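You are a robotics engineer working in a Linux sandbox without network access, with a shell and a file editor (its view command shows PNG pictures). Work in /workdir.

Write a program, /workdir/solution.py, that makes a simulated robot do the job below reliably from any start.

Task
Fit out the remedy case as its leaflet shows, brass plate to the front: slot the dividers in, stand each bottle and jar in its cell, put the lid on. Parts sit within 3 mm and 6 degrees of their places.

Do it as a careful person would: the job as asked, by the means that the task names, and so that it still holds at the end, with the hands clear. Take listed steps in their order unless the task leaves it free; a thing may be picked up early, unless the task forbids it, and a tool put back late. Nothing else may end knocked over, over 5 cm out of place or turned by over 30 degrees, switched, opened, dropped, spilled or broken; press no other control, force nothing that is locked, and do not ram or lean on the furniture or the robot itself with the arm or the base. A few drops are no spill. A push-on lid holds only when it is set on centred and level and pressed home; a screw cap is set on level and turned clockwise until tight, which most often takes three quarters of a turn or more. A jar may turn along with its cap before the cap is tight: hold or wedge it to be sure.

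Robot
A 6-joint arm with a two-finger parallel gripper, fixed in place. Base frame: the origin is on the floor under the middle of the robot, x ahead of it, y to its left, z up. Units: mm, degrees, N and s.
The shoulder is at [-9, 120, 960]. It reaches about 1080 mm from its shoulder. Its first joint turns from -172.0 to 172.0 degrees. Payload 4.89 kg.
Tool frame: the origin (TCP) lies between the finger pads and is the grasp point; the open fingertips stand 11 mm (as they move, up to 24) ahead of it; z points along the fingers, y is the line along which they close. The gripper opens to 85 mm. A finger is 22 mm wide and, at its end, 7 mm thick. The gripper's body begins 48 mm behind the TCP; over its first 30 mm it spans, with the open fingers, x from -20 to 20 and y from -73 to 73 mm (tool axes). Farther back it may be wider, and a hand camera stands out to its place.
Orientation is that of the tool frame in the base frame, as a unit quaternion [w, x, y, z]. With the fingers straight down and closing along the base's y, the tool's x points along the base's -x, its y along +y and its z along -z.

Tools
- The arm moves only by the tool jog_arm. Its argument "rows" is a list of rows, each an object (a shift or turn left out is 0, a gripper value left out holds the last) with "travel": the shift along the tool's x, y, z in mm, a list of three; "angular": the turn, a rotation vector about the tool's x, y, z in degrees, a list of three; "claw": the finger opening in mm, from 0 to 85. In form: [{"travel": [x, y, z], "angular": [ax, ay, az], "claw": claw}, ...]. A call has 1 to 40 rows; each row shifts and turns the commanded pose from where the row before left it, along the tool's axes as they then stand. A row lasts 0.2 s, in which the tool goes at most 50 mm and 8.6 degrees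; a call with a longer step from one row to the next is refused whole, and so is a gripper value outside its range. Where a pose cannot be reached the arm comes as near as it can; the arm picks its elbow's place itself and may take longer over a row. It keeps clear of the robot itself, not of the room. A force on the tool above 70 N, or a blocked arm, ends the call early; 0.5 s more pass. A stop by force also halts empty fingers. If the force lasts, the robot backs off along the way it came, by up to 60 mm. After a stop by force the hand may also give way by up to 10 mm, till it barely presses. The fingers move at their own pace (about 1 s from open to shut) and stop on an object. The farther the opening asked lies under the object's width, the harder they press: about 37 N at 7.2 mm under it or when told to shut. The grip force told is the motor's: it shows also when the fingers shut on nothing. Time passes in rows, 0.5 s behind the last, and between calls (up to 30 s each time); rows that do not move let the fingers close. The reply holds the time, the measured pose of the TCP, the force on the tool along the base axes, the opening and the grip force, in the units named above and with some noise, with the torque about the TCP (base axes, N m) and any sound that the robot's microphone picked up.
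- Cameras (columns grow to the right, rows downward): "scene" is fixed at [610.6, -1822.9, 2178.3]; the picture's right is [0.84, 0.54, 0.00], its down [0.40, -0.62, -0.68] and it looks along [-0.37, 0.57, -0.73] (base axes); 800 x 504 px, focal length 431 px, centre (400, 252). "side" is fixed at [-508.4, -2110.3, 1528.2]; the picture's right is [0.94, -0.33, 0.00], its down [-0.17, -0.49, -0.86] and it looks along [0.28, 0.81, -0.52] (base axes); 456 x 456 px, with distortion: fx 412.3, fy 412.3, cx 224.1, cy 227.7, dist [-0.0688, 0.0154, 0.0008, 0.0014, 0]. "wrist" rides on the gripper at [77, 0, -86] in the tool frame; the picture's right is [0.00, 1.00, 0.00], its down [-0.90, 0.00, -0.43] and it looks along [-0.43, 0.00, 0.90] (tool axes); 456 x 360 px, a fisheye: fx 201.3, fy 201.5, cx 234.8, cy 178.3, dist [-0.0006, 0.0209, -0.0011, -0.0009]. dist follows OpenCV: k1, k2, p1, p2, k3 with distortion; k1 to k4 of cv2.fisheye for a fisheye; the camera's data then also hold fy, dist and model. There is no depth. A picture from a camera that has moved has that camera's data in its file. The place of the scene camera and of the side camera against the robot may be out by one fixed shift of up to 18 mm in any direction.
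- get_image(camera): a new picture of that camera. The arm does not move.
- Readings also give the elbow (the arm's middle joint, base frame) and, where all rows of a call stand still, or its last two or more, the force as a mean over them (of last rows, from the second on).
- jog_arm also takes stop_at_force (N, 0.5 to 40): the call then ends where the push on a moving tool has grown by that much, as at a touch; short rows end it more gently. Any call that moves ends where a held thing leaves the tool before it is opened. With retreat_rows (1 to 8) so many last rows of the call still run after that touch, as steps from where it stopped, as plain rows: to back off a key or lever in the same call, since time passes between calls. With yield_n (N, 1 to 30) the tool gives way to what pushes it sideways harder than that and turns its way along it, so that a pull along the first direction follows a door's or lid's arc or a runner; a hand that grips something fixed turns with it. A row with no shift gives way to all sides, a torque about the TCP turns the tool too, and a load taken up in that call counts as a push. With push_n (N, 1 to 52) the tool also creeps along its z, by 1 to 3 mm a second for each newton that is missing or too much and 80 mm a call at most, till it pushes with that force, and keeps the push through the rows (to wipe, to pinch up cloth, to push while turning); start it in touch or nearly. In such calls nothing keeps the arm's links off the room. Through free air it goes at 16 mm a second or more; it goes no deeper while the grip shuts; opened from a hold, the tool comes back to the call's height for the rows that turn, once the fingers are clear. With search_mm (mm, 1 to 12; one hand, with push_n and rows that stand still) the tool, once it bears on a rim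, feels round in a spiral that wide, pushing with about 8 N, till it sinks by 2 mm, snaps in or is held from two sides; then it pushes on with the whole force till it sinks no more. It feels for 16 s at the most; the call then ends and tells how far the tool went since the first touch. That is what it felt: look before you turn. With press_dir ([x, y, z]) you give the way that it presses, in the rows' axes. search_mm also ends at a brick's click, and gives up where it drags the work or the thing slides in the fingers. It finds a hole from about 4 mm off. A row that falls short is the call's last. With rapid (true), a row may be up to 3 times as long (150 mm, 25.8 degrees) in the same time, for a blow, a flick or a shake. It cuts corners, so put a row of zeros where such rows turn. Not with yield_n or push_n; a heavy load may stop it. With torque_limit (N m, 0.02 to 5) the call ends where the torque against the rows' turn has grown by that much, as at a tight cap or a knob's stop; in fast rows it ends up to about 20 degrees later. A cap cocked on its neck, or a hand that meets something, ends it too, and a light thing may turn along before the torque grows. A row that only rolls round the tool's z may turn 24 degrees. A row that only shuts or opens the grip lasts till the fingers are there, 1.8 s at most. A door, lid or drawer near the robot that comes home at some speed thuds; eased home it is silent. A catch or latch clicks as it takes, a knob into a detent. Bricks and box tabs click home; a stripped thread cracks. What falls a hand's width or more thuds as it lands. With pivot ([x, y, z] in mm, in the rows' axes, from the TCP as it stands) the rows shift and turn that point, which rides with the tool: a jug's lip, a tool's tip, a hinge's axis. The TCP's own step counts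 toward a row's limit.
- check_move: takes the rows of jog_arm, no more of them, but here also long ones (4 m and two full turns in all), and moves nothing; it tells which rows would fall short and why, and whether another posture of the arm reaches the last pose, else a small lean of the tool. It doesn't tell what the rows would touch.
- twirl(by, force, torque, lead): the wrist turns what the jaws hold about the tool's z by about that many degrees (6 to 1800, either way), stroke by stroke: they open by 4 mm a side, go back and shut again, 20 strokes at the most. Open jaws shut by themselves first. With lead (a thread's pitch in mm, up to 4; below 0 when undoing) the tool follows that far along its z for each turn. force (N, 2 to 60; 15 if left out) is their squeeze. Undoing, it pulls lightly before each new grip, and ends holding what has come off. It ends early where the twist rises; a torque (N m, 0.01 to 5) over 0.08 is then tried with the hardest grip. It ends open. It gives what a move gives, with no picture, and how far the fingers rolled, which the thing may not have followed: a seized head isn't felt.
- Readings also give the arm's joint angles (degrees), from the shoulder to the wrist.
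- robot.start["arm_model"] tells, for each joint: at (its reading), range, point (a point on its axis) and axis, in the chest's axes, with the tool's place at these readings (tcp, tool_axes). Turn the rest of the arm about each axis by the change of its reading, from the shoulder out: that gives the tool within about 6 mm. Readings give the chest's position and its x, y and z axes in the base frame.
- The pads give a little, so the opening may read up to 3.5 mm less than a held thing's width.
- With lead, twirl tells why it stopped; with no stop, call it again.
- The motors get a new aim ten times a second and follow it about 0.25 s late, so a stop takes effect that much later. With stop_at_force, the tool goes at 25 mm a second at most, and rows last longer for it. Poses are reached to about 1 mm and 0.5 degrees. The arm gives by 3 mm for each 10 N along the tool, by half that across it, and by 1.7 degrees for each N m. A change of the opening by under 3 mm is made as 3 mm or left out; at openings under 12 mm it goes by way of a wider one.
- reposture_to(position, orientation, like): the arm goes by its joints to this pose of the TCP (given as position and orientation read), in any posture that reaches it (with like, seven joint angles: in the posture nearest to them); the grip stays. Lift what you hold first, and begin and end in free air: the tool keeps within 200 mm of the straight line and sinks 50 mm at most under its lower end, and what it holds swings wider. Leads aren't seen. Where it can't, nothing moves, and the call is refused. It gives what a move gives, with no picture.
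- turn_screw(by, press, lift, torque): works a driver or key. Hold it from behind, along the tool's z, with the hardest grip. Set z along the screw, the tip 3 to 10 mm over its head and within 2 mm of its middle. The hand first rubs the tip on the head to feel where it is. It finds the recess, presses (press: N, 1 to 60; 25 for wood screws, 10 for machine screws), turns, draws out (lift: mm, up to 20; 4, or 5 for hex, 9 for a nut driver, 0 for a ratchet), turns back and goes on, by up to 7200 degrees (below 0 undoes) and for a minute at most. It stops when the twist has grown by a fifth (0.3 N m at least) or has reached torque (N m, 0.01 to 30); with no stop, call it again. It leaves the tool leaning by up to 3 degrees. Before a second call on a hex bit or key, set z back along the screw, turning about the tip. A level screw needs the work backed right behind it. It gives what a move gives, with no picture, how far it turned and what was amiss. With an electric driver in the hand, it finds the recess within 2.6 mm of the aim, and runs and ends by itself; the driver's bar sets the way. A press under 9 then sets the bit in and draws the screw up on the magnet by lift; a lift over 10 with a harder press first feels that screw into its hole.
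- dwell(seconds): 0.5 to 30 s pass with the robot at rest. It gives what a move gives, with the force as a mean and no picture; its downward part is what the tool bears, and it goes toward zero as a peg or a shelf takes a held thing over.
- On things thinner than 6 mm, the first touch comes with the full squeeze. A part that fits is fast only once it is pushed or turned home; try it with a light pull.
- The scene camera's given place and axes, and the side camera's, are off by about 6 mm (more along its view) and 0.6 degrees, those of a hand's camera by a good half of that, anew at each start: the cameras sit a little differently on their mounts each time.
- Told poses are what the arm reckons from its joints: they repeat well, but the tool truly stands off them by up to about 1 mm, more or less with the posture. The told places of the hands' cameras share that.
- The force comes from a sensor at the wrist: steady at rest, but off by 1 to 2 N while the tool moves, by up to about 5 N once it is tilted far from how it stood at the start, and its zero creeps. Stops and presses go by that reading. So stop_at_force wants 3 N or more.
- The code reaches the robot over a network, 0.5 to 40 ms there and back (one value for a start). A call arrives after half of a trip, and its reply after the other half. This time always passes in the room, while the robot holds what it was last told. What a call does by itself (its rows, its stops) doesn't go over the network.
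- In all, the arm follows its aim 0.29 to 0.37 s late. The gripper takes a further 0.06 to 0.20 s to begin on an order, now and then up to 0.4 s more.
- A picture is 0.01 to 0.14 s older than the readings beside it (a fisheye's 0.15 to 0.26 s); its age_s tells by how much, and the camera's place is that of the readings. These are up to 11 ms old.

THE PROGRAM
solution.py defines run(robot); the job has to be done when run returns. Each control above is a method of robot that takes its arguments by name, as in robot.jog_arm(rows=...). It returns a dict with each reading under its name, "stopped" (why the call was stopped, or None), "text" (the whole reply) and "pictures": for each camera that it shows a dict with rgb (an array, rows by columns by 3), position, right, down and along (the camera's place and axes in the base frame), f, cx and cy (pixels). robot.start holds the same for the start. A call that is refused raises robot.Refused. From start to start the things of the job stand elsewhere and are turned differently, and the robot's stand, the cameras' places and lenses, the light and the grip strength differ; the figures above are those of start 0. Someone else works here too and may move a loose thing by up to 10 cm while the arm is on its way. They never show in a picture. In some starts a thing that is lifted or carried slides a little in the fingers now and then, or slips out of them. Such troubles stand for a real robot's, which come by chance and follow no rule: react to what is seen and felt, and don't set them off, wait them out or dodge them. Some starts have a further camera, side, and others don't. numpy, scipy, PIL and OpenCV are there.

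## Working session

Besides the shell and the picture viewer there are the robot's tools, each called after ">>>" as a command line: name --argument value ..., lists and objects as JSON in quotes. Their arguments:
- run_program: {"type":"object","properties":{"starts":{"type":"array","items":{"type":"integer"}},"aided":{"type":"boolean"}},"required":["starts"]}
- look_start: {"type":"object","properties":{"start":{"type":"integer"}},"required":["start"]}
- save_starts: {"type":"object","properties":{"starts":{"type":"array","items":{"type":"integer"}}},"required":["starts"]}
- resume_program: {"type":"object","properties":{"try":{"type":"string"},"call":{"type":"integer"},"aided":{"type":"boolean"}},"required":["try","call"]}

Start 0 reads:
clock: 0.0
position: [395.7, 347.5, 1058.4]
orientation: [0.0, 0.0, 1.0, 0.0]
ft_force: [0.0, 0.0, 0.0]
moment: [0.0, 0.0, 0.0]
opening: 85.3
grasp_force: 0.1
joint angles: [29.9, -2.5, 0.0, 104.9, 102.4, 90.0, 29.9]
elbow: [39.9, -2.9, 1384.9]
chest position: [-0.1, -0.2, 960.0]
chest axes: [[1.0, -0.0003, 0.0], [0.0003, 1.0, 0.0], [0.0, 0.0, 1.0]]
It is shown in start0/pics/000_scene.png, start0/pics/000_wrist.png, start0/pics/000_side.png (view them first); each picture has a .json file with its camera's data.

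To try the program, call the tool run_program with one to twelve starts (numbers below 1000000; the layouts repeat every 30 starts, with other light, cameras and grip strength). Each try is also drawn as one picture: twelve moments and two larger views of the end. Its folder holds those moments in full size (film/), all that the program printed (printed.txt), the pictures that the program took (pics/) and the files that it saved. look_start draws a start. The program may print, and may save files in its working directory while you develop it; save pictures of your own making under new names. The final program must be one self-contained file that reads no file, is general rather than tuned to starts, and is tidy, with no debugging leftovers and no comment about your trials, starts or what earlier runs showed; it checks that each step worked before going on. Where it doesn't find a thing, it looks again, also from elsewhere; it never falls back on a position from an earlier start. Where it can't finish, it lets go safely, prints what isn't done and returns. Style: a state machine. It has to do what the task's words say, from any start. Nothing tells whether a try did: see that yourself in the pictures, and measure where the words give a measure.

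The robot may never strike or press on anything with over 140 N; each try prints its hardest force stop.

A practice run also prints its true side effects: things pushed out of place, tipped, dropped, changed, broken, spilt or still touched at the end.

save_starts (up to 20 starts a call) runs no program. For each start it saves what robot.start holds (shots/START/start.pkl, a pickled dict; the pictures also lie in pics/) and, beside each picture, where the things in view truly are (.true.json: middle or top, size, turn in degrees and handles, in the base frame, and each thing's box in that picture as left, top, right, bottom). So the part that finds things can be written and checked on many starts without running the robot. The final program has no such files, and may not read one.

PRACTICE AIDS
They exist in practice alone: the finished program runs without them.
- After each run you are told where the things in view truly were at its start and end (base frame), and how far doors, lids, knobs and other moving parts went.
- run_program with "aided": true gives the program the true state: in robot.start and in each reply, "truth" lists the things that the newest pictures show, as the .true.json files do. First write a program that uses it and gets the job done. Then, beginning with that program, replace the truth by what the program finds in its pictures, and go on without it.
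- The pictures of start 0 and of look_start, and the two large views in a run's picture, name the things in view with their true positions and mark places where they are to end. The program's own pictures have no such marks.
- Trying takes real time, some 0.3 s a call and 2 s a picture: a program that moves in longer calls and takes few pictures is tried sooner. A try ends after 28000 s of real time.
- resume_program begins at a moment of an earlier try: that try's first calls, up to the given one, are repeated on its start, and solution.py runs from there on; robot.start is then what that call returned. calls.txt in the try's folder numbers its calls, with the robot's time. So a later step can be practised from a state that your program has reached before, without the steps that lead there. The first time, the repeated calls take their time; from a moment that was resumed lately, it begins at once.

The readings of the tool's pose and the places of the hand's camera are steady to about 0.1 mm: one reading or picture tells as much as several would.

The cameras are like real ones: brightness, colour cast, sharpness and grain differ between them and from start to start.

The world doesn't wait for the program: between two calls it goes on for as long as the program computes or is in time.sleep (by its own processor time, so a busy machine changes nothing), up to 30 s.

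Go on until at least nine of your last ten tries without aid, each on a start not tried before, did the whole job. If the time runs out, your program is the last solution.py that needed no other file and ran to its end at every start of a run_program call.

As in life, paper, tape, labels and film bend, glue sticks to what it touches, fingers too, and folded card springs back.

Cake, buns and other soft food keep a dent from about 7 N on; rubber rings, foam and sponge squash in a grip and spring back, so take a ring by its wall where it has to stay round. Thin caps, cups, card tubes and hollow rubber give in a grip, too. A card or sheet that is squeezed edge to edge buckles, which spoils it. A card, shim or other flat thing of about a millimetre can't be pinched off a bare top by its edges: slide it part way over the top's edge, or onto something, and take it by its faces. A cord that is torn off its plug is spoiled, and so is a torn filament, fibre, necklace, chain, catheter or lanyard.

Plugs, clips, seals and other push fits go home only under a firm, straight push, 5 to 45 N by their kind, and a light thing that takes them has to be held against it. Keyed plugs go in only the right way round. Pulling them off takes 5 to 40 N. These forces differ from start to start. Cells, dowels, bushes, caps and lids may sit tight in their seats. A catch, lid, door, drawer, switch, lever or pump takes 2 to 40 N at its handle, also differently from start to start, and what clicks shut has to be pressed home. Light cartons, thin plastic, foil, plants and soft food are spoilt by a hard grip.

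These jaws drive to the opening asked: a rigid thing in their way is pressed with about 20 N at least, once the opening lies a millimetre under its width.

```bash
cd /workdir; ls -laR . | head -50; for f in start0/pics/*.json; do echo $f; cat $f; echo; done; nproc; free -g; python3 -c "import cv2, numpy, scipy; print(cv2.__version__, numpy.__version__, scipy.__version__)"
```

```text
.:
total 16
drwxr-xr-x  4 agent agent 4096 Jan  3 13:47 .
drwxr-xr-x 22 root  root  4096 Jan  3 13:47 ..
drwxr-xr-x  2 agent agent 4096 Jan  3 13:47 pics
drwxr-xr-x  3 agent agent 4096 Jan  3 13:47 start0

./pics:
total 8
drwxr-xr-x 2 agent agent 4096 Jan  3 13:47 .
drwxr-xr-x 4 agent agent 4096 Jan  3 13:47 ..

./start0:
total 12
drwxr-xr-x 3 agent agent 4096 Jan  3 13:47 .
drwxr-xr-x 4 agent agent 4096 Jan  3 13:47 ..
drwxr-xr-x 2 agent agent 4096 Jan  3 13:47 pics

./start0/pics:
total 1296
drwxr-xr-x 2 agent agent   4096 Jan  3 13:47 .
drwxr-xr-x 3 agent agent   4096 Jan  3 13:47 ..
-rw-r--r-- 1 agent agent    197 Jan  1  1970 000_scene.json
-rw-r--r-- 1 agent agent 671711 Jan  1  1970 000_scene.png
-rw-r--r-- 1 agent agent    277 Jan  1  1970 000_side.json
-rw-r--r-- 1 agent agent 400349 Jan  1  1970 000_side.png
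-rw-r--r-- 1 agent agent    273 Jan  1  1970 000_wrist.json
-rw-r--r-- 1 agent agent 232045 Jan  1  1970 000_wrist.png
start0/pics/000_scene.json
{"position": [610.6, -1822.9, 2178.3], "right": [0.8424, 0.5388, 0.0], "down": [0.3958, -0.6188, -0.6786], "along": [-0.3656, 0.5717, -0.7345], "f": 430.8, "cx": 400.0, "cy": 252.0, "age_s": 0.123}
start0/pics/000_side.json
{"position": [-508.4, -2110.3, 1528.2], "right": [0.9431, -0.3325, 0.0], "down": [-0.1723, -0.4888, -0.8552], "along": [0.2844, 0.8065, -0.5183], "f": 412.3, "cx": 224.1, "cy": 227.7, "fy": 412.3, "dist": [-0.0688, 0.0154, 0.0008, 0.0014, 0], "model": "radial", "age_s": 0.134}
start0/pics/000_wrist.json
{"position": [318.0, 346.8, 1145.2], "right": [0.0003, 1.0, -0.0004], "down": [0.9024, -0.0001, 0.4309], "along": [0.4309, -0.0005, -0.9024], "f": 201.3, "cx": 234.8, "cy": 178.3, "fy": 201.5, "dist": [-0.0006, 0.0209, -0.0011, -0.0009], "model": "fisheye", "age_s": 0.213}
2
               total        used        free      shared  buff/cache   available
Mem:               3           0           3           0           0           3
Swap:              0           0           0
4.12.0 2.3.5 1.16.1
```

View /workdir/start0/pics/000_scene.png

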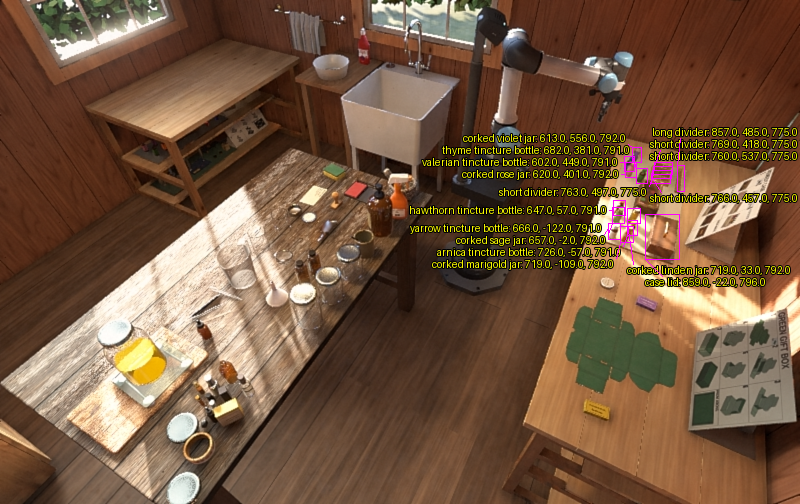

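View /workdir/start0/pics/000_wrist.png

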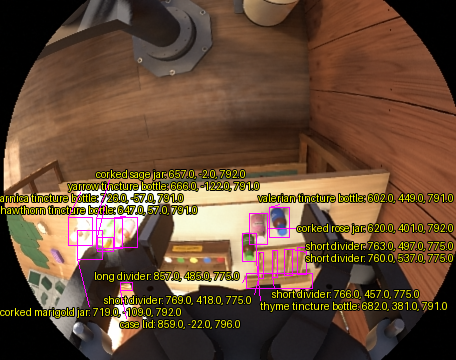

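View /workdir/start0/pics/000_side.png

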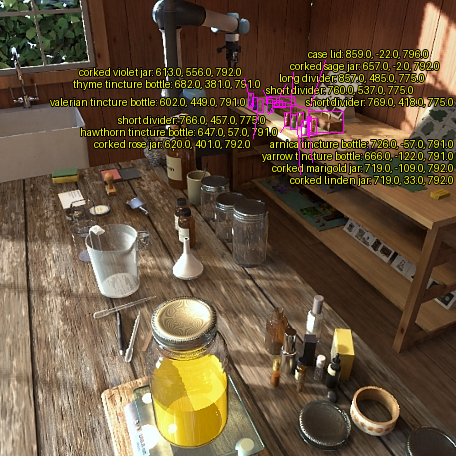

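>>> save_starts --starts '[0,1,2,3,4,5,6,7,8,9,10,11,12,13,14,15,16,17,18,19]'

```text
shots/0: start.pkl, pics/000_scene.true.json, pics/000_wrist.true.json, pics/000_side.true.json
shots/1: start.pkl, pics/000_scene.true.json, pics/000_wrist.true.json, pics/000_side.true.json
shots/2: start.pkl, pics/000_scene.true.json, pics/000_wrist.true.json, pics/000_side.true.json
shots/3: start.pkl, pics/000_scene.true.json, pics/000_wrist.true.json, pics/000_side.true.json
shots/4: start.pkl, pics/000_scene.true.json, pics/000_wrist.true.json, pics/000_side.true.json
shots/5: start.pkl, pics/000_scene.true.json, pics/000_wrist.true.json, pics/000_side.true.json
shots/6: start.pkl, pics/000_scene.true.json, pics/000_wrist.true.json, pics/000_side.true.json
shots/7: start.pkl, pics/000_scene.true.json, pics/000_wrist.true.json, pics/000_side.true.json
shots/8: start.pkl, pics/000_scene.true.json, pics/000_wrist.true.json, pics/000_side.true.json
shots/9: start.pkl, pics/000_scene.true.json, pics/000_wrist.true.json, pics/000_side.true.json
shots/10: start.pkl, pics/000_scene.true.json, pics/000_wrist.true.json, pics/000_side.true.json
shots/11: start.pkl, pics/000_scene.true.json, pics/000_wrist.true.json, pics/000_side.true.json
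shots/12: start.pkl, pics/000_scene.true.json, pics/000_wrist.true.json, pics/000_side.true.json
shots/13: start.pkl, pics/000_scene.true.json, pics/000_wrist.true.json, pics/000_side.true.json
shots/14: start.pkl, pics/000_scene.true.json, pics/000_wrist.true.json, pics/000_side.true.json
shots/15: start.pkl, pics/000_scene.true.json, pics/000_wrist.true.json, pics/000_side.true.json
shots/16: start.pkl, pics/000_scene.true.json, pics/000_wrist.true.json, pics/000_side.true.json
shots/17: start.pkl, pics/000_scene.true.json, pics/000_wrist.true.json, pics/000_side.true.json
shots/18: start.pkl, pics/000_scene.true.json, pics/000_wrist.true.json, pics/000_side.true.json
shots/19: start.pkl, pics/000_scene.true.json, pics/000_wrist.true.json, pics/000_side.true.json
```

```bash
cd /workdir; ls shots/0 shots/0/pics; cat shots/0/pics/000_scene.true.json; echo; python3 -c "
import pickle
d=pickle.load(open('shots/0/start.pkl','rb'))
for k,v in d.items():
    if k=='pictures':
        for c,p in v.items(): print(c,{a:(b if a!='rgb' else b.shape) for a,b in p.items()})
    else: print(k,repr(v))
"
```

```text
shots/0:
pics
start.pkl

shots/0/pics:
000_scene.json
000_scene.png
000_scene.true.json
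000_side.json
000_side.png
000_side.true.json
000_wrist.json
000_wrist.png
000_wrist.true.json
{"time_s": 0.0, "things": [{"name": "short divider", "centre": [760.0, 537.0, 775.0], "size": [3.0, 81.0, 40.0], "yaw": -86.0, "tilt": 0, "foot_top_z": [755.0, 795.0], "box": [654, 162, 672, 170]}, {"name": "short divider", "centre": [763.0, 497.0, 775.0], "size": [3.0, 81.0, 40.0], "yaw": -86.0, "tilt": 0, "foot_top_z": [755.0, 795.0], "box": [653, 166, 672, 174]}, {"name": "short divider", "centre": [766.0, 457.0, 775.0], "size": [3.0, 81.0, 40.0], "yaw": -86.0, "tilt": 0, "foot_top_z": [755.0, 795.0], "box": [652, 170, 671, 178]}, {"name": "short divider", "centre": [769.0, 418.0, 775.0], "size": [3.0, 81.0, 40.0], "yaw": -86.0, "tilt": 0, "foot_top_z": [755.0, 795.0], "box": [651, 174, 670, 183]}, {"name": "long divider", "centre": [857.0, 485.0, 775.0], "size": [201.0, 3.0, 40.0], "yaw": -86.0, "tilt": 0, "foot_top_z": [755.0, 795.0], "box": [677, 165, 684, 191]}, {"name": "hawthorn tincture bottle", "centre": [647.0, 57.0, 791.0], "size": [33.0, 33.0, 78.0], "yaw": -86.0, "tilt": 0, "foot_top_z": [752.0, 830.0], "box": [613, 200, 625, 215]}, {"name": "valerian tincture bottle", "centre": [602.0, 449.0, 791.0], "size": [33.0, 33.0, 78.0], "yaw": -10.0, "tilt": 0, "foot_top_z": [752.0, 830.0], "box": [624, 156, 634, 171]}, {"name": "arnica tincture bottle", "centre": [726.0, -57.0, 791.0], "size": [33.0, 33.0, 78.0], "yaw": -86.0, "tilt": 0, "foot_top_z": [752.0, 830.0], "box": [627, 220, 637, 235]}, {"name": "thyme tincture bottle", "centre": [682.0, 381.0, 791.0], "size": [33.0, 33.0, 78.0], "yaw": -86.0, "tilt": 0, "foot_top_z": [752.0, 830.0], "box": [636, 168, 647, 183]}, {"name": "yarrow tincture bottle", "centre": [666.0, -122.0, 791.0], "size": [33.0, 33.0, 78.0], "yaw":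 -86.0, "tilt": 0, "foot_top_z": [752.0, 830.0], "box": [608, 223, 620, 239]}, {"name": "corked violet jar", "centre": [613.0, 556.0, 792.0], "size": [33.0, 33.0, 80.0], "yaw": -86.0, "tilt": 0, "foot_top_z": [752.0, 832.0], "box": [632, 147, 641, 162]}, {"name": "corked marigold jar", "centre": [719.0, -109.0, 792.0], "size": [33.0, 33.0, 80.0], "yaw": -168.0, "tilt": 0, "foot_top_z": [752.0, 832.0], "box": [620, 226, 633, 242]}, {"name": "corked sage jar", "centre": [657.0, -2.0, 792.0], "size": [33.0, 33.0, 80.0], "yaw": -86.0, "tilt": 0, "foot_top_z": [752.0, 832.0], "box": [612, 207, 624, 223]}, {"name": "corked rose jar", "centre": [620.0, 401.0, 792.0], "size": [33.0, 33.0, 80.0], "yaw": -86.0, "tilt": 0, "foot_top_z": [752.0, 832.0], "box": [625, 162, 636, 177]}, {"name": "corked linden jar", "centre": [719.0, 33.0, 792.0], "size": [33.0, 33.0, 80.0], "yaw": -86.0, "tilt": 0, "foot_top_z": [752.0, 832.0], "box": [627, 208, 640, 223]}, {"name": "case lid", "centre": [859.0, -22.0, 796.0], "size": [218.0, 98.0, 87.0], "yaw": -86.0, "tilt": 0, "foot_top_z": [752.0, 839.0], "handles": [[859.0, -22.0, 831.0]], "box": [645, 214, 679, 259]}]}
stopped None
text 'clock: 0.0\nposition: [395.7, 347.5, 1058.4]\norientation: [0.0, 0.0, 1.0, 0.0]\nft_force: [0.0, 0.0, 0.0]\nmoment: [0.0, 0.0, 0.0]\nopening: 85.3\ngrasp_force: 0.1\njoint angles: [29.9, -2.5, 0.0, 104.9, 102.4, 90.0, 29.9]\nelbow: [39.9, -2.9, 1384.9]\nchest position: [-0.1, -0.2, 960.0]\nchest axes: [[1.0, -0.0003, 0.0], [0.0003, 1.0, 0.0], [0.0, 0.0, 1.0]]'
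clock 0.0
position [395.7, 347.5, 1058.4]
orientation [0.0, 0.0, 1.0, 0.0]
ft_force [0.0, 0.0, 0.0]
moment [0.0, 0.0, 0.0]
opening 85.3
grasp_force 0.1
joint angles [29.9, -2.5, 0.0, 104.9, 102.4, 90.0, 29.9]
elbow [39.9, -2.9, 1384.9]
chest position [-0.1, -0.2, 960.0]
chest axes [[1.0, -0.0003, 0.0], [0.0003, 1.0, 0.0], [0.0, 0.0, 1.0]]
scene {'position': array([  610.6, -1822.9,  2178.3]), 'right': array([0.8424, 0.5388, 0.    ]), 'down': array([ 0.3958, -0.6188, -0.6786]), 'along': array([-0.3656,  0.5717, -0.7345]), 'f': 430.8, 'cx': 400.0, 'cy': 252.0, 'age_s': 0.123, 'rgb': (504, 800, 3)}
wrist {'position': array([ 318. ,  346.8, 1145.2]), 'right': array([ 3.e-04,  1.e+00, -4.e-04]), 'down': array([ 9.024e-01, -1.000e-04,  4.309e-01]), 'along': array([ 4.309e-01, -5.000e-04, -9.024e-01]), 'f': 201.3, 'cx': 234.8, 'cy': 178.3, 'fy': 201.5, 'dist': array([-0.0006,  0.0209, -0.0011, -0.0009]), 'model': 'fisheye', 'age_s': 0.213, 'rgb': (360, 456, 3)}
side {'position': array([ -508.4, -2110.3,  1528.2]), 'right': array([ 0.9431, -0.3325,  0.    ]), 'down': array([-0.1723, -0.4888, -0.8552]), 'along': array([ 0.2844,  0.8065, -0.5183]), 'f': 412.3, 'cx': 224.1, 'cy': 227.7, 'fy': 412.3, 'dist': array([-0.0688,  0.0154,  0.0008,  0.0014,  0.    ]), 'model': 'radial', 'age_s': 0.134, 'rgb': (456, 456, 3)}
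arm_model {'at': [29.89, -2.52, 0.0, 104.89, 102.36, 89.99, 29.86], 'range': [[-170.0, 170.0], [-95.0, 112.0], [0.0, 0.0], [2.0, 164.0], [-66.0, 273.0], [-170.0, 170.0], [-175.0, 175.0]], 'point': [[60.0, 0.0, 0.0], [-8.8, 119.6, 0.0], [-8.8, 119.6, 0.0], [40.3, -3.2, 424.6], [372.3, 187.6, 340.6], [309.0, 297.7, 340.6], [395.7, 347.5, 240.6]], 'axis': [[0.0, 0.0, 1.0], [-0.4983, 0.867, 0.0], [0.0, 0.0, 0.0], [-0.4983, 0.867, 0.0], [0.4983, -0.867, 0.0], [-0.867, -0.4983, 0.0001], [-0.0002, 0.0002, -1.0]], 'slides': [False, False, False, False, False, False, False], 'tcp': [395.6, 347.5, 98.6], 'tool_axes': [[-1.0, -0.0006, 0.0002], [-0.0006, 1.0, 0.0002], [-0.0002, 0.0002, -1.0]]}
```

>>> look_start --start 1

```text
clock: 0.0
position: [435.4, -354.1, 1093.8]
orientation: [0.0, -0.001, 1.0, -0.001]
ft_force: [0.0, 0.0, 0.0]
moment: [0.0, 0.0, 0.0]
opening: 85.2
grasp_force: 0.1
joint angles: [-58.4, 1.2, 0.0, 96.0, 97.4, 90.0, -58.4]
elbow: [71.0, -4.1, 1384.9]
chest position: [0.1, -0.2, 960.0]
chest axes: [[1.0, 0.0, 0.0], [0.0, 1.0, 0.0], [0.0, 0.0, 1.0]]
pictures: runs/002_start1/pics/000_scene.png, runs/002_start1/pics/000_wrist.png, runs/002_start1/pics/000_side.png
```

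```bash
cd /workdir; python3 -c "
import pickle,json,glob
for s in range(20):
    d=pickle.load(open(f'shots/{s}/start.pkl','rb'))
    print('==',s,d['position'],d['orientation'],d['joint angles'],d['chest position'],list(d['pictures']))
    th={}
    for f in glob.glob(f'shots/{s}/pics/*.true.json'):
        for t in json.load(open(f))['things']:
            th[(t['name'],tuple(t['centre']))]=t
    for k,t in sorted(th.items()):
        if s<4 or 'divider' in t['name'] or 'lid' in t['name'] or 'case' in t['name']: print('   ',t['name'],t['centre'],t['size'],t['yaw'],t['foot_top_z'],t.get('handles',''))
    print('   n',len(th))
"
```

```text
== 0 [395.7, 347.5, 1058.4] [0.0, 0.0, 1.0, 0.0] [29.9, -2.5, 0.0, 104.9, 102.4, 90.0, 29.9] [-0.1, -0.2, 960.0] ['scene', 'wrist', 'side']
    arnica tincture bottle [726.0, -57.0, 791.0] [33.0, 33.0, 78.0] -86.0 [752.0, 830.0] 
    case lid [859.0, -22.0, 796.0] [218.0, 98.0, 87.0] -86.0 [752.0, 839.0] [[859.0, -22.0, 831.0]]
    corked linden jar [719.0, 33.0, 792.0] [33.0, 33.0, 80.0] -86.0 [752.0, 832.0] 
    corked marigold jar [719.0, -109.0, 792.0] [33.0, 33.0, 80.0] -168.0 [752.0, 832.0] 
    corked rose jar [620.0, 401.0, 792.0] [33.0, 33.0, 80.0] -86.0 [752.0, 832.0] 
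    corked sage jar [657.0, -2.0, 792.0] [33.0, 33.0, 80.0] -86.0 [752.0, 832.0] 
    corked violet jar [613.0, 556.0, 792.0] [33.0, 33.0, 80.0] -86.0 [752.0, 832.0] 
    hawthorn tincture bottle [647.0, 57.0, 791.0] [33.0, 33.0, 78.0] -86.0 [752.0, 830.0] 
    long divider [857.0, 485.0, 775.0] [201.0, 3.0, 40.0] -86.0 [755.0, 795.0] 
    short divider [760.0, 537.0, 775.0] [3.0, 81.0, 40.0] -86.0 [755.0, 795.0] 
    short divider [763.0, 497.0, 775.0] [3.0, 81.0, 40.0] -86.0 [755.0, 795.0] 
    short divider [766.0, 457.0, 775.0] [3.0, 81.0, 40.0] -86.0 [755.0, 795.0] 
    short divider [769.0, 418.0, 775.0] [3.0, 81.0, 40.0] -86.0 [755.0, 795.0] 
    thyme tincture bottle [682.0, 381.0, 791.0] [33.0, 33.0, 78.0] -86.0 [752.0, 830.0] 
    valerian tincture bottle [602.0, 449.0, 791.0] [33.0, 33.0, 78.0] -10.0 [752.0, 830.0] 
    yarrow tincture bottle [666.0, -122.0, 791.0] [33.0, 33.0, 78.0] -86.0 [752.0, 830.0] 
   n 16
== 1 [435.4, -354.1, 1093.8] [0.0, -0.001, 1.0, -0.001] [-58.4, 1.2, 0.0, 96.0, 97.4, 90.0, -58.4] [0.1, -0.2, 960.0] ['scene', 'wrist', 'side']
    arnica tincture bottle [648.0, -234.0, 791.0] [33.0, 33.0, 78.0] 163.0 [752.0, 830.0] 
    case lid [767.0, -221.0, 796.0] [218.0, 98.0, 87.0] -94.0 [752.0, 839.0] [[767.0, -221.0, 831.0]]
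    corked linden jar [636.0, -148.0, 792.0] [33.0, 33.0, 80.0] -94.0 [752.0, 832.0] 
    corked marigold jar [632.0, -298.0, 792.0] [33.0, 33.0, 80.0] -94.0 [752.0, 832.0] 
    corked rose jar [590.0, 231.0, 792.0] [33.0, 33.0, 80.0] -94.0 [752.0, 832.0] 
    corked sage jar [569.0, -173.0, 792.0] [33.0, 33.0, 80.0] -94.0 [752.0, 832.0] 
    corked violet jar [605.0, 385.0, 792.0] [33.0, 33.0, 80.0] -94.0 [752.0, 832.0] 
    hawthorn tincture bottle [568.0, -113.0, 791.0] [33.0, 33.0, 78.0] -94.0 [752.0, 830.0] 
    long divider [837.0, 281.0, 775.0] [201.0, 3.0, 40.0] -94.0 [755.0, 795.0] 
    short divider [740.0, 227.0, 775.0] [3.0, 81.0, 40.0] -94.0 [755.0, 795.0] 
    short divider [743.0, 267.0, 775.0] [3.0, 81.0, 40.0] -94.0 [755.0, 795.0] 
    short divider [745.0, 306.0, 775.0] [3.0, 81.0, 40.0] -94.0 [755.0, 795.0] 
    short divider [748.0, 346.0, 775.0] [3.0, 81.0, 40.0] -94.0 [755.0, 795.0] 
    thyme tincture bottle [648.0, 202.0, 791.0] [33.0, 33.0, 78.0] -94.0 [752.0, 830.0] 
    valerian tincture bottle [599.0, 296.0, 791.0] [33.0, 33.0, 78.0] -94.0 [752.0, 830.0] 
    yarrow tincture bottle [576.0, -276.0, 791.0] [33.0, 33.0, 78.0] -8.0 [752.0, 830.0] 
   n 16
== 2 [519.4, -145.4, 1062.1] [0.0, 0.0, 1.0, 0.0] [-33.7, -2.8, 0.0, 104.6, 101.8, 90.0, -33.7] [0.3, -0.2, 960.2] ['scene', 'wrist', 'side']
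    arnica tincture bottle [589.0, -272.0, 791.0] [33.0, 33.0, 78.0] -98.0 [752.0, 830.0] 
    case lid [726.0, -265.0, 796.0] [218.0, 98.0, 87.0] -98.0 [752.0, 839.0] [[726.0, -265.0, 831.0]]
    corked linden jar [590.0, -196.0, 792.0] [33.0, 33.0, 80.0] 29.0 [752.0, 832.0] 
    corked marigold jar [586.0, -332.0, 792.0] [33.0, 33.0, 80.0] -98.0 [752.0, 832.0] 
    corked rose jar [582.0, 198.0, 792.0] [33.0, 33.0, 80.0] -98.0 [752.0, 832.0] 
    corked sage jar [533.0, -204.0, 792.0] [33.0, 33.0, 80.0] -98.0 [752.0, 832.0] 
    corked violet jar [607.0, 351.0, 792.0] [33.0, 33.0, 80.0] -98.0 [752.0, 832.0] 
    hawthorn tincture bottle [518.0, -142.0, 791.0] [33.0, 33.0, 78.0] -14.0 [752.0, 830.0] 
    long divider [831.0, 231.0, 775.0] [201.0, 3.0, 40.0] -98.0 [755.0, 795.0] 
    short divider [731.0, 183.0, 775.0] [3.0, 81.0, 40.0] -98.0 [755.0, 795.0] 
    short divider [736.0, 223.0, 775.0] [3.0, 81.0, 40.0] -98.0 [755.0, 795.0] 
    short divider [742.0, 263.0, 775.0] [3.0, 81.0, 40.0] -98.0 [755.0, 795.0] 
    short divider [747.0, 302.0, 775.0] [3.0, 81.0, 40.0] -98.0 [755.0, 795.0] 
    thyme tincture bottle [638.0, 166.0, 791.0] [33.0, 33.0, 78.0] -98.0 [752.0, 830.0] 
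    valerian tincture bottle [595.0, 262.0, 791.0] [33.0, 33.0, 78.0] -98.0 [752.0, 830.0] 
    yarrow tincture bottle [517.0, -323.0, 791.0] [33.0, 33.0, 78.0] -98.0 [752.0, 830.0] 
   n 16
== 3 [538.3, -105.8, 1027.5] [0.0, -0.001, 1.0, 0.0] [-28.4, -0.5, 0.0, 107.6, 107.1, 90.0, -28.4] [-0.0, -0.1, 959.8] ['scene', 'wrist', 'side']
    arnica tincture bottle [671.0, -212.0, 791.0] [33.0, 33.0, 78.0] -86.0 [752.0, 830.0] 
    case lid [804.0, -178.0, 796.0] [218.0, 98.0, 87.0] -86.0 [752.0, 839.0] [[804.0, -178.0, 831.0]]
    corked linden jar [665.0, -122.0, 792.0] [33.0, 33.0, 80.0] -86.0 [752.0, 832.0] 
    corked marigold jar [680.0, -272.0, 792.0] [33.0, 33.0, 80.0] -86.0 [752.0, 832.0] 
    corked rose jar [568.0, 247.0, 792.0] [33.0, 33.0, 80.0] -86.0 [752.0, 832.0] 
    corked sage jar [602.0, -157.0, 792.0] [33.0, 33.0, 80.0] -86.0 [752.0, 832.0] 
    corked violet jar [562.0, 402.0, 792.0] [33.0, 33.0, 80.0] -86.0 [752.0, 832.0] 
    hawthorn tincture bottle [593.0, -98.0, 791.0] [33.0, 33.0, 78.0] -86.0 [752.0, 830.0] 
    long divider [806.0, 329.0, 775.0] [201.0, 3.0, 40.0] -86.0 [755.0, 795.0] 
    short divider [709.0, 382.0, 775.0] [3.0, 81.0, 40.0] -86.0 [755.0, 795.0] 
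    short divider [712.0, 342.0, 775.0] [3.0, 81.0, 40.0] -86.0 [755.0, 795.0] 
    short divider [715.0, 302.0, 775.0] [3.0, 81.0, 40.0] -86.0 [755.0, 795.0] 
    short divider [718.0, 262.0, 775.0] [3.0, 81.0, 40.0] -86.0 [755.0, 795.0] 
    thyme tincture bottle [630.0, 226.0, 791.0] [33.0, 33.0, 78.0] -86.0 [752.0, 830.0] 
    valerian tincture bottle [586.0, 313.0, 791.0] [33.0, 33.0, 78.0] 139.0 [752.0, 830.0] 
    yarrow tincture bottle [611.0, -277.0, 791.0] [33.0, 33.0, 78.0] -86.0 [752.0, 830.0] 
   n 16
== 4 [585.1, -122.9, 1111.3] [0.001, -0.001, 1.0, -0.001] [-27.6, 4.2, 0.0, 90.3, 94.6, 90.1, -27.6] [-0.0, -0.0, 960.2] ['scene', 'wrist', 'side']
    case lid [870.0, -344.0, 796.0] [218.0, 98.0, 87.0] -104.0 [752.0, 839.0] [[870.0, -344.0, 831.0]]
    long divider [1029.0, 137.0, 775.0] [201.0, 3.0, 40.0] -104.0 [755.0, 795.0] 
    short divider [925.0, 101.0, 775.0] [3.0, 81.0, 40.0] -104.0 [755.0, 795.0] 
    short divider [934.0, 140.0, 775.0] [3.0, 81.0, 40.0] -104.0 [755.0, 795.0] 
    short divider [944.0, 179.0, 775.0] [3.0, 81.0, 40.0] -104.0 [755.0, 795.0] 
    short divider [954.0, 218.0, 775.0] [3.0, 81.0, 40.0] -104.0 [755.0, 795.0] 
   n 16
== 5 [526.9, -243.7, 1059.4] [-0.001, -0.001, 1.0, -0.001] [-42.3, 3.6, 0.0, 98.6, 102.1, 90.1, -42.3] [0.0, -0.0, 960.1] ['scene', 'wrist', 'side']
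    case lid [801.0, -305.0, 796.0] [218.0, 98.0, 87.0] -96.0 [752.0, 839.0] [[801.0, -305.0, 831.0]]
    long divider [896.0, 192.0, 775.0] [201.0, 3.0, 40.0] -96.0 [755.0, 795.0] 
    short divider [796.0, 143.0, 775.0] [3.0, 81.0, 40.0] -96.0 [755.0, 795.0] 
    short divider [801.0, 183.0, 775.0] [3.0, 81.0, 40.0] -96.0 [755.0, 795.0] 
    short divider [806.0, 223.0, 775.0] [3.0, 81.0, 40.0] -96.0 [755.0, 795.0] 
    short divider [810.0, 262.0, 775.0] [3.0, 81.0, 40.0] -96.0 [755.0, 795.0] 
   n 16
== 6 [434.1, -329.8, 1008.4] [0.0, 0.0, 1.0, 0.0] [-57.0, 1.6, 0.0, 108.4, 110.1, 90.0, -57.0] [0.1, -0.0, 959.9] ['scene', 'wrist', 'side']
    case lid [830.0, -337.0, 796.0] [218.0, 98.0, 87.0] -100.0 [752.0, 839.0] [[830.0, -337.0, 831.0]]
    long divider [956.0, 153.0, 775.0] [201.0, 3.0, 40.0] -100.0 [755.0, 795.0] 
    short divider [854.0, 110.0, 775.0] [3.0, 81.0, 40.0] -100.0 [755.0, 795.0] 
    short divider [861.0, 150.0, 775.0] [3.0, 81.0, 40.0] -100.0 [755.0, 795.0] 
    short divider [868.0, 189.0, 775.0] [3.0, 81.0, 40.0] -100.0 [755.0, 795.0] 
    short divider [875.0, 229.0, 775.0] [3.0, 81.0, 40.0] -100.0 [755.0, 795.0] 
   n 16
== 7 [608.5, 68.6, 1108.1] [0.0, 0.001, 1.0, 0.0] [-6.9, 6.2, 0.0, 88.5, 94.7, 90.0, -6.8] [-0.0, 0.0, 960.0] ['scene', 'wrist', 'side']
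    case lid [840.0, -91.0, 796.0] [218.0, 98.0, 87.0] -82.0 [752.0, 839.0] [[840.0, -91.0, 831.0]]
    long divider [804.0, 415.0, 775.0] [201.0, 3.0, 40.0] -82.0 [755.0, 795.0] 
    short divider [703.0, 460.0, 775.0] [3.0, 81.0, 40.0] -82.0 [755.0, 795.0] 
    short divider [709.0, 421.0, 775.0] [3.0, 81.0, 40.0] -82.0 [755.0, 795.0] 
    short divider [715.0, 381.0, 775.0] [3.0, 81.0, 40.0] -82.0 [755.0, 795.0] 
    short divider [721.0, 342.0, 775.0] [3.0, 81.0, 40.0] -82.0 [755.0, 795.0] 
   n 16
== 8 [607.3, -168.9, 1077.0] [0.0, 0.0, 1.0, 0.0] [-30.7, 9.4, 0.0, 89.5, 98.8, 90.0, -30.8] [0.1, 0.0, 959.9] ['scene', 'wrist', 'side']
    case lid [770.0, -54.0, 796.0] [218.0, 98.0, 87.0] -81.0 [752.0, 839.0] [[770.0, -54.0, 831.0]]
    long divider [724.0, 450.0, 775.0] [201.0, 3.0, 40.0] -81.0 [755.0, 795.0] 
    short divider [623.0, 494.0, 775.0] [3.0, 81.0, 40.0] -81.0 [755.0, 795.0] 
    short divider [629.0, 454.0, 775.0] [3.0, 81.0, 40.0] -81.0 [755.0, 795.0] 
    short divider [636.0, 415.0, 775.0] [3.0, 81.0, 40.0] -81.0 [755.0, 795.0] 
    short divider [643.0, 376.0, 775.0] [3.0, 81.0, 40.0] -81.0 [755.0, 795.0] 
   n 16
== 9 [396.0, -257.2, 1089.2] [0.0, 0.0, 1.0, 0.0] [-55.9, -12.0, 0.0, 108.5, 96.5, 90.0, -55.9] [0.0, 0.0, 960.0] ['scene', 'wrist', 'side']
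    case lid [852.0, -414.0, 796.0] [218.0, 98.0, 87.0] -105.0 [752.0, 839.0] [[852.0, -414.0, 831.0]]
    long divider [1017.0, 64.0, 775.0] [201.0, 3.0, 40.0] -105.0 [755.0, 795.0] 
    short divider [912.0, 30.0, 775.0] [3.0, 81.0, 40.0] -105.0 [755.0, 795.0] 
    short divider [922.0, 69.0, 775.0] [3.0, 81.0, 40.0] -105.0 [755.0, 795.0] 
    short divider [942.0, 146.0, 775.0] [3.0, 81.0, 40.0] -105.0 [755.0, 795.0] 
   n 15
== 10 [448.8, -98.7, 1046.1] [0.0, 0.0, 1.0, -0.001] [-33.7, -14.3, 0.0, 116.6, 102.4, 90.0, -33.8] [-0.2, -0.1, 960.0] ['scene', 'wrist', 'side']
    case lid [747.0, 90.0, 796.0] [218.0, 98.0, 87.0] -76.0 [752.0, 839.0] [[747.0, 90.0, 831.0]]
    long divider [660.0, 589.0, 775.0] [201.0, 3.0, 40.0] -76.0 [755.0, 795.0] 
    short divider [555.0, 624.0, 775.0] [3.0, 81.0, 40.0] -76.0 [755.0, 795.0] 
    short divider [565.0, 585.0, 775.0] [3.0, 81.0, 40.0] -76.0 [755.0, 795.0] 
    short divider [575.0, 546.0, 775.0] [3.0, 81.0, 40.0] -76.0 [755.0, 795.0] 
    short divider [584.0, 508.0, 775.0] [3.0, 81.0, 40.0] -76.0 [755.0, 795.0] 
   n 16
== 11 [335.1, 464.4, 1048.1] [-0.001, 0.0, 1.0, 0.0] [45.0, 5.7, 0.0, 98.0, 103.6, 89.9, 45.0] [0.0, -0.0, 960.0] ['scene', 'wrist', 'side']
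    case lid [787.0, 16.0, 796.0] [218.0, 98.0, 87.0] -78.0 [752.0, 839.0] [[787.0, 16.0, 831.0]]
    long divider [717.0, 518.0, 775.0] [201.0, 3.0, 40.0] -78.0 [755.0, 795.0] 
    short divider [613.0, 557.0, 775.0] [3.0, 81.0, 40.0] -78.0 [755.0, 795.0] 
    short divider [622.0, 517.0, 775.0] [3.0, 81.0, 40.0] -78.0 [755.0, 795.0] 
    short divider [630.0, 478.0, 775.0] [3.0, 81.0, 40.0] -78.0 [755.0, 795.0] 
    short divider [639.0, 439.0, 775.0] [3.0, 81.0, 40.0] -78.0 [755.0, 795.0] 
   n 16
== 12 [537.6, 58.2, 1110.0] [0.001, 0.0, 1.0, 0.001] [-9.3, -3.9, 0.0, 98.6, 94.7, 89.9, -9.3] [0.2, -0.1, 960.2] ['scene', 'wrist', 'side']
    case lid [779.0, -235.0, 796.0] [218.0, 98.0, 87.0] -91.0 [752.0, 839.0] [[779.0, -235.0, 831.0]]
    long divider [825.0, 269.0, 775.0] [201.0, 3.0, 40.0] -91.0 [755.0, 795.0] 
    short divider [731.0, 211.0, 775.0] [3.0, 81.0, 40.0] -91.0 [755.0, 795.0] 
    short divider [732.0, 251.0, 775.0] [3.0, 81.0, 40.0] -91.0 [755.0, 795.0] 
    short divider [732.0, 291.0, 775.0] [3.0, 81.0, 40.0] -91.0 [755.0, 795.0] 
    short divider [733.0, 331.0, 775.0] [3.0, 81.0, 40.0] -91.0 [755.0, 795.0] 
   n 16
== 13 [542.0, 101.4, 1083.3] [0.0, -0.001, 1.0, 0.0] [-3.9, -1.8, 0.0, 100.5, 98.7, 90.0, -4.0] [0.2, 0.1, 960.0] ['scene', 'wrist', 'side']
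    case lid [936.0, -104.0, 796.0] [218.0, 98.0, 87.0] -86.0 [752.0, 839.0] [[936.0, -104.0, 831.0]]
    long divider [935.0, 403.0, 775.0] [201.0, 3.0, 40.0] -86.0 [755.0, 795.0] 
    short divider [838.0, 456.0, 775.0] [3.0, 81.0, 40.0] -86.0 [755.0, 795.0] 
    short divider [841.0, 416.0, 775.0] [3.0, 81.0, 40.0] -86.0 [755.0, 795.0] 
    short divider [844.0, 376.0, 775.0] [3.0, 81.0, 40.0] -86.0 [755.0, 795.0] 
    short divider [847.0, 336.0, 775.0] [3.0, 81.0, 40.0] -86.0 [755.0, 795.0] 
   n 16
== 14 [529.0, 184.3, 1023.6] [0.0, 0.0, 1.0, 0.0] [6.0, 1.7, 0.0, 106.0, 107.7, 90.0, 6.1] [-0.0, 0.2, 960.1] ['scene', 'wrist', 'side']
    case lid [720.0, -254.0, 796.0] [218.0, 98.0, 87.0] -97.0 [752.0, 839.0] [[720.0, -254.0, 831.0]]
    long divider [819.0, 243.0, 775.0] [201.0, 3.0, 40.0] -97.0 [755.0, 795.0] 
    short divider [719.0, 194.0, 775.0] [3.0, 81.0, 40.0] -97.0 [755.0, 795.0] 
    short divider [724.0, 234.0, 775.0] [3.0, 81.0, 40.0] -97.0 [755.0, 795.0] 
    short divider [729.0, 274.0, 775.0] [3.0, 81.0, 40.0] -97.0 [755.0, 795.0] 
    short divider [734.0, 313.0, 775.0] [3.0, 81.0, 40.0] -97.0 [755.0, 795.0] 
   n 16
== 15 [591.3, 9.0, 1008.1] [-0.001, 0.001, 1.0, 0.0] [-13.6, 6.2, 0.0, 103.6, 109.7, 90.1, -13.5] [0.1, -0.1, 959.9] ['scene', 'wrist', 'side']
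    case lid [821.0, 125.0, 796.0] [218.0, 98.0, 87.0] -77.0 [752.0, 839.0] [[821.0, 125.0, 831.0]]
    long divider [748.0, 626.0, 775.0] [201.0, 3.0, 40.0] -77.0 [755.0, 795.0] 
    short divider [644.0, 664.0, 775.0] [3.0, 81.0, 40.0] -77.0 [755.0, 795.0] 
    short divider [653.0, 625.0, 775.0] [3.0, 81.0, 40.0] -77.0 [755.0, 795.0] 
    short divider [662.0, 586.0, 775.0] [3.0, 81.0, 40.0] -77.0 [755.0, 795.0] 
    short divider [670.0, 547.0, 775.0] [3.0, 81.0, 40.0] -77.0 [755.0, 795.0] 
   n 16
== 16 [539.8, 244.9, 1092.9] [0.002, -0.001, 1.0, 0.0] [12.7, 4.4, 0.0, 92.8, 97.4, 90.1, 12.6] [0.1, 0.1, 959.9] ['scene', 'wrist', 'side']
    case lid [927.0, -84.0, 796.0] [218.0, 98.0, 87.0] -84.0 [752.0, 839.0] [[927.0, -84.0, 831.0]]
    long divider [908.0, 422.0, 775.0] [201.0, 3.0, 40.0] -84.0 [755.0, 795.0] 
    short divider [809.0, 471.0, 775.0] [3.0, 81.0, 40.0] -84.0 [755.0, 795.0] 
    short divider [814.0, 431.0, 775.0] [3.0, 81.0, 40.0] -84.0 [755.0, 795.0] 
    short divider [818.0, 391.0, 775.0] [3.0, 81.0, 40.0] -84.0 [755.0, 795.0] 
    short divider [823.0, 351.0, 775.0] [3.0, 81.0, 40.0] -84.0 [755.0, 795.0] 
   n 16
== 17 [184.1, 391.6, 1012.3] [0.0, 0.0, 1.0, 0.0] [53.4, -11.4, 0.0, 119.5, 108.1, 90.0, 53.4] [0.1, 0.0, 960.0] ['scene', 'wrist', 'side']
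    case lid [755.0, 12.0, 796.0] [218.0, 98.0, 87.0] -83.0 [752.0, 839.0] [[755.0, 12.0, 831.0]]
    long divider [732.0, 518.0, 775.0] [201.0, 3.0, 40.0] -83.0 [755.0, 795.0] 
    short divider [632.0, 566.0, 775.0] [3.0, 81.0, 40.0] -83.0 [755.0, 795.0] 
    short divider [637.0, 526.0, 775.0] [3.0, 81.0, 40.0] -83.0 [755.0, 795.0] 
    short divider [642.0, 487.0, 775.0] [3.0, 81.0, 40.0] -83.0 [755.0, 795.0] 
    short divider [647.0, 447.0, 775.0] [3.0, 81.0, 40.0] -83.0 [755.0, 795.0] 
   n 16
== 18 [362.7, 361.7, 1106.7] [0.0, 0.0, 1.0, 0.0] [33.6, -5.2, 0.0, 100.2, 95.1, 90.0, 33.6] [0.1, -0.0, 960.2] ['scene', 'wrist', 'side']
    case lid [846.0, 79.0, 796.0] [218.0, 98.0, 87.0] -77.0 [752.0, 839.0] [[846.0, 79.0, 831.0]]
    long divider [767.0, 579.0, 775.0] [201.0, 3.0, 40.0] -77.0 [755.0, 795.0] 
    short divider [663.0, 616.0, 775.0] [3.0, 81.0, 40.0] -77.0 [755.0, 795.0] 
    short divider [672.0, 578.0, 775.0] [3.0, 81.0, 40.0] -77.0 [755.0, 795.0] 
    short divider [681.0, 539.0, 775.0] [3.0, 81.0, 40.0] -77.0 [755.0, 795.0] 
    short divider [690.0, 500.0, 775.0] [3.0, 81.0, 40.0] -77.0 [755.0, 795.0] 
   n 16
== 19 [417.3, 273.3, 1049.5] [0.001, 0.0, 1.0, 0.001] [20.1, -7.1, 0.0, 110.4, 103.4, 90.0, 20.1] [0.0, 0.0, 960.0] ['scene', 'wrist', 'side']
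    case lid [759.0, -291.0, 796.0] [218.0, 98.0, 87.0] -82.0 [752.0, 839.0] [[759.0, -291.0, 831.0]]
    long divider [841.0, 220.0, 775.0] [201.0, 3.0, 40.0] -96.0 [755.0, 795.0] 
    short divider [742.0, 171.0, 775.0] [3.0, 81.0, 40.0] -96.0 [755.0, 795.0] 
    short divider [746.0, 210.0, 775.0] [3.0, 81.0, 40.0] -96.0 [755.0, 795.0] 
    short divider [751.0, 250.0, 775.0] [3.0, 81.0, 40.0] -96.0 [755.0, 795.0] 
    short divider [755.0, 290.0, 775.0] [3.0, 81.0, 40.0] -96.0 [755.0, 795.0] 
   n 16
```

```bash
cd /workdir; mkdir -p v; python3 -c "
import cv2,numpy as np
ims=[cv2.imread(f'shots/{s}/pics/000_wrist.png') for s in range(12)]
print([i.shape for i in ims])
ims=[cv2.resize(i,(456,360)) for i in ims]
cv2.imwrite('v/a.png',np.vstack([np.hstack(ims[i*4:i*4+4]) for i in range(3)]))
ims=[cv2.imread(f'shots/{s}/pics/000_scene.png') for s in range(6)]
print([i.shape for i in ims])
ims=[cv2.resize(i,(800,504)) for i in ims]
cv2.imwrite('v/b.png',np.vstack([np.hstack(ims[i*2:i*2+2]) for i in range(3)]))
"
```

```text
[(360, 456, 3), (360, 456, 3), (360, 456, 3), (360, 456, 3), (360, 456, 3), (360, 456, 3), (360, 456, 3), (360, 456, 3), (360, 456, 3), (360, 456, 3), (360, 456, 3), (360, 456, 3)]
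[(504, 800, 3), (504, 800, 3), (504, 800, 3), (504, 800, 3), (504, 800, 3), (504, 800, 3)]
```

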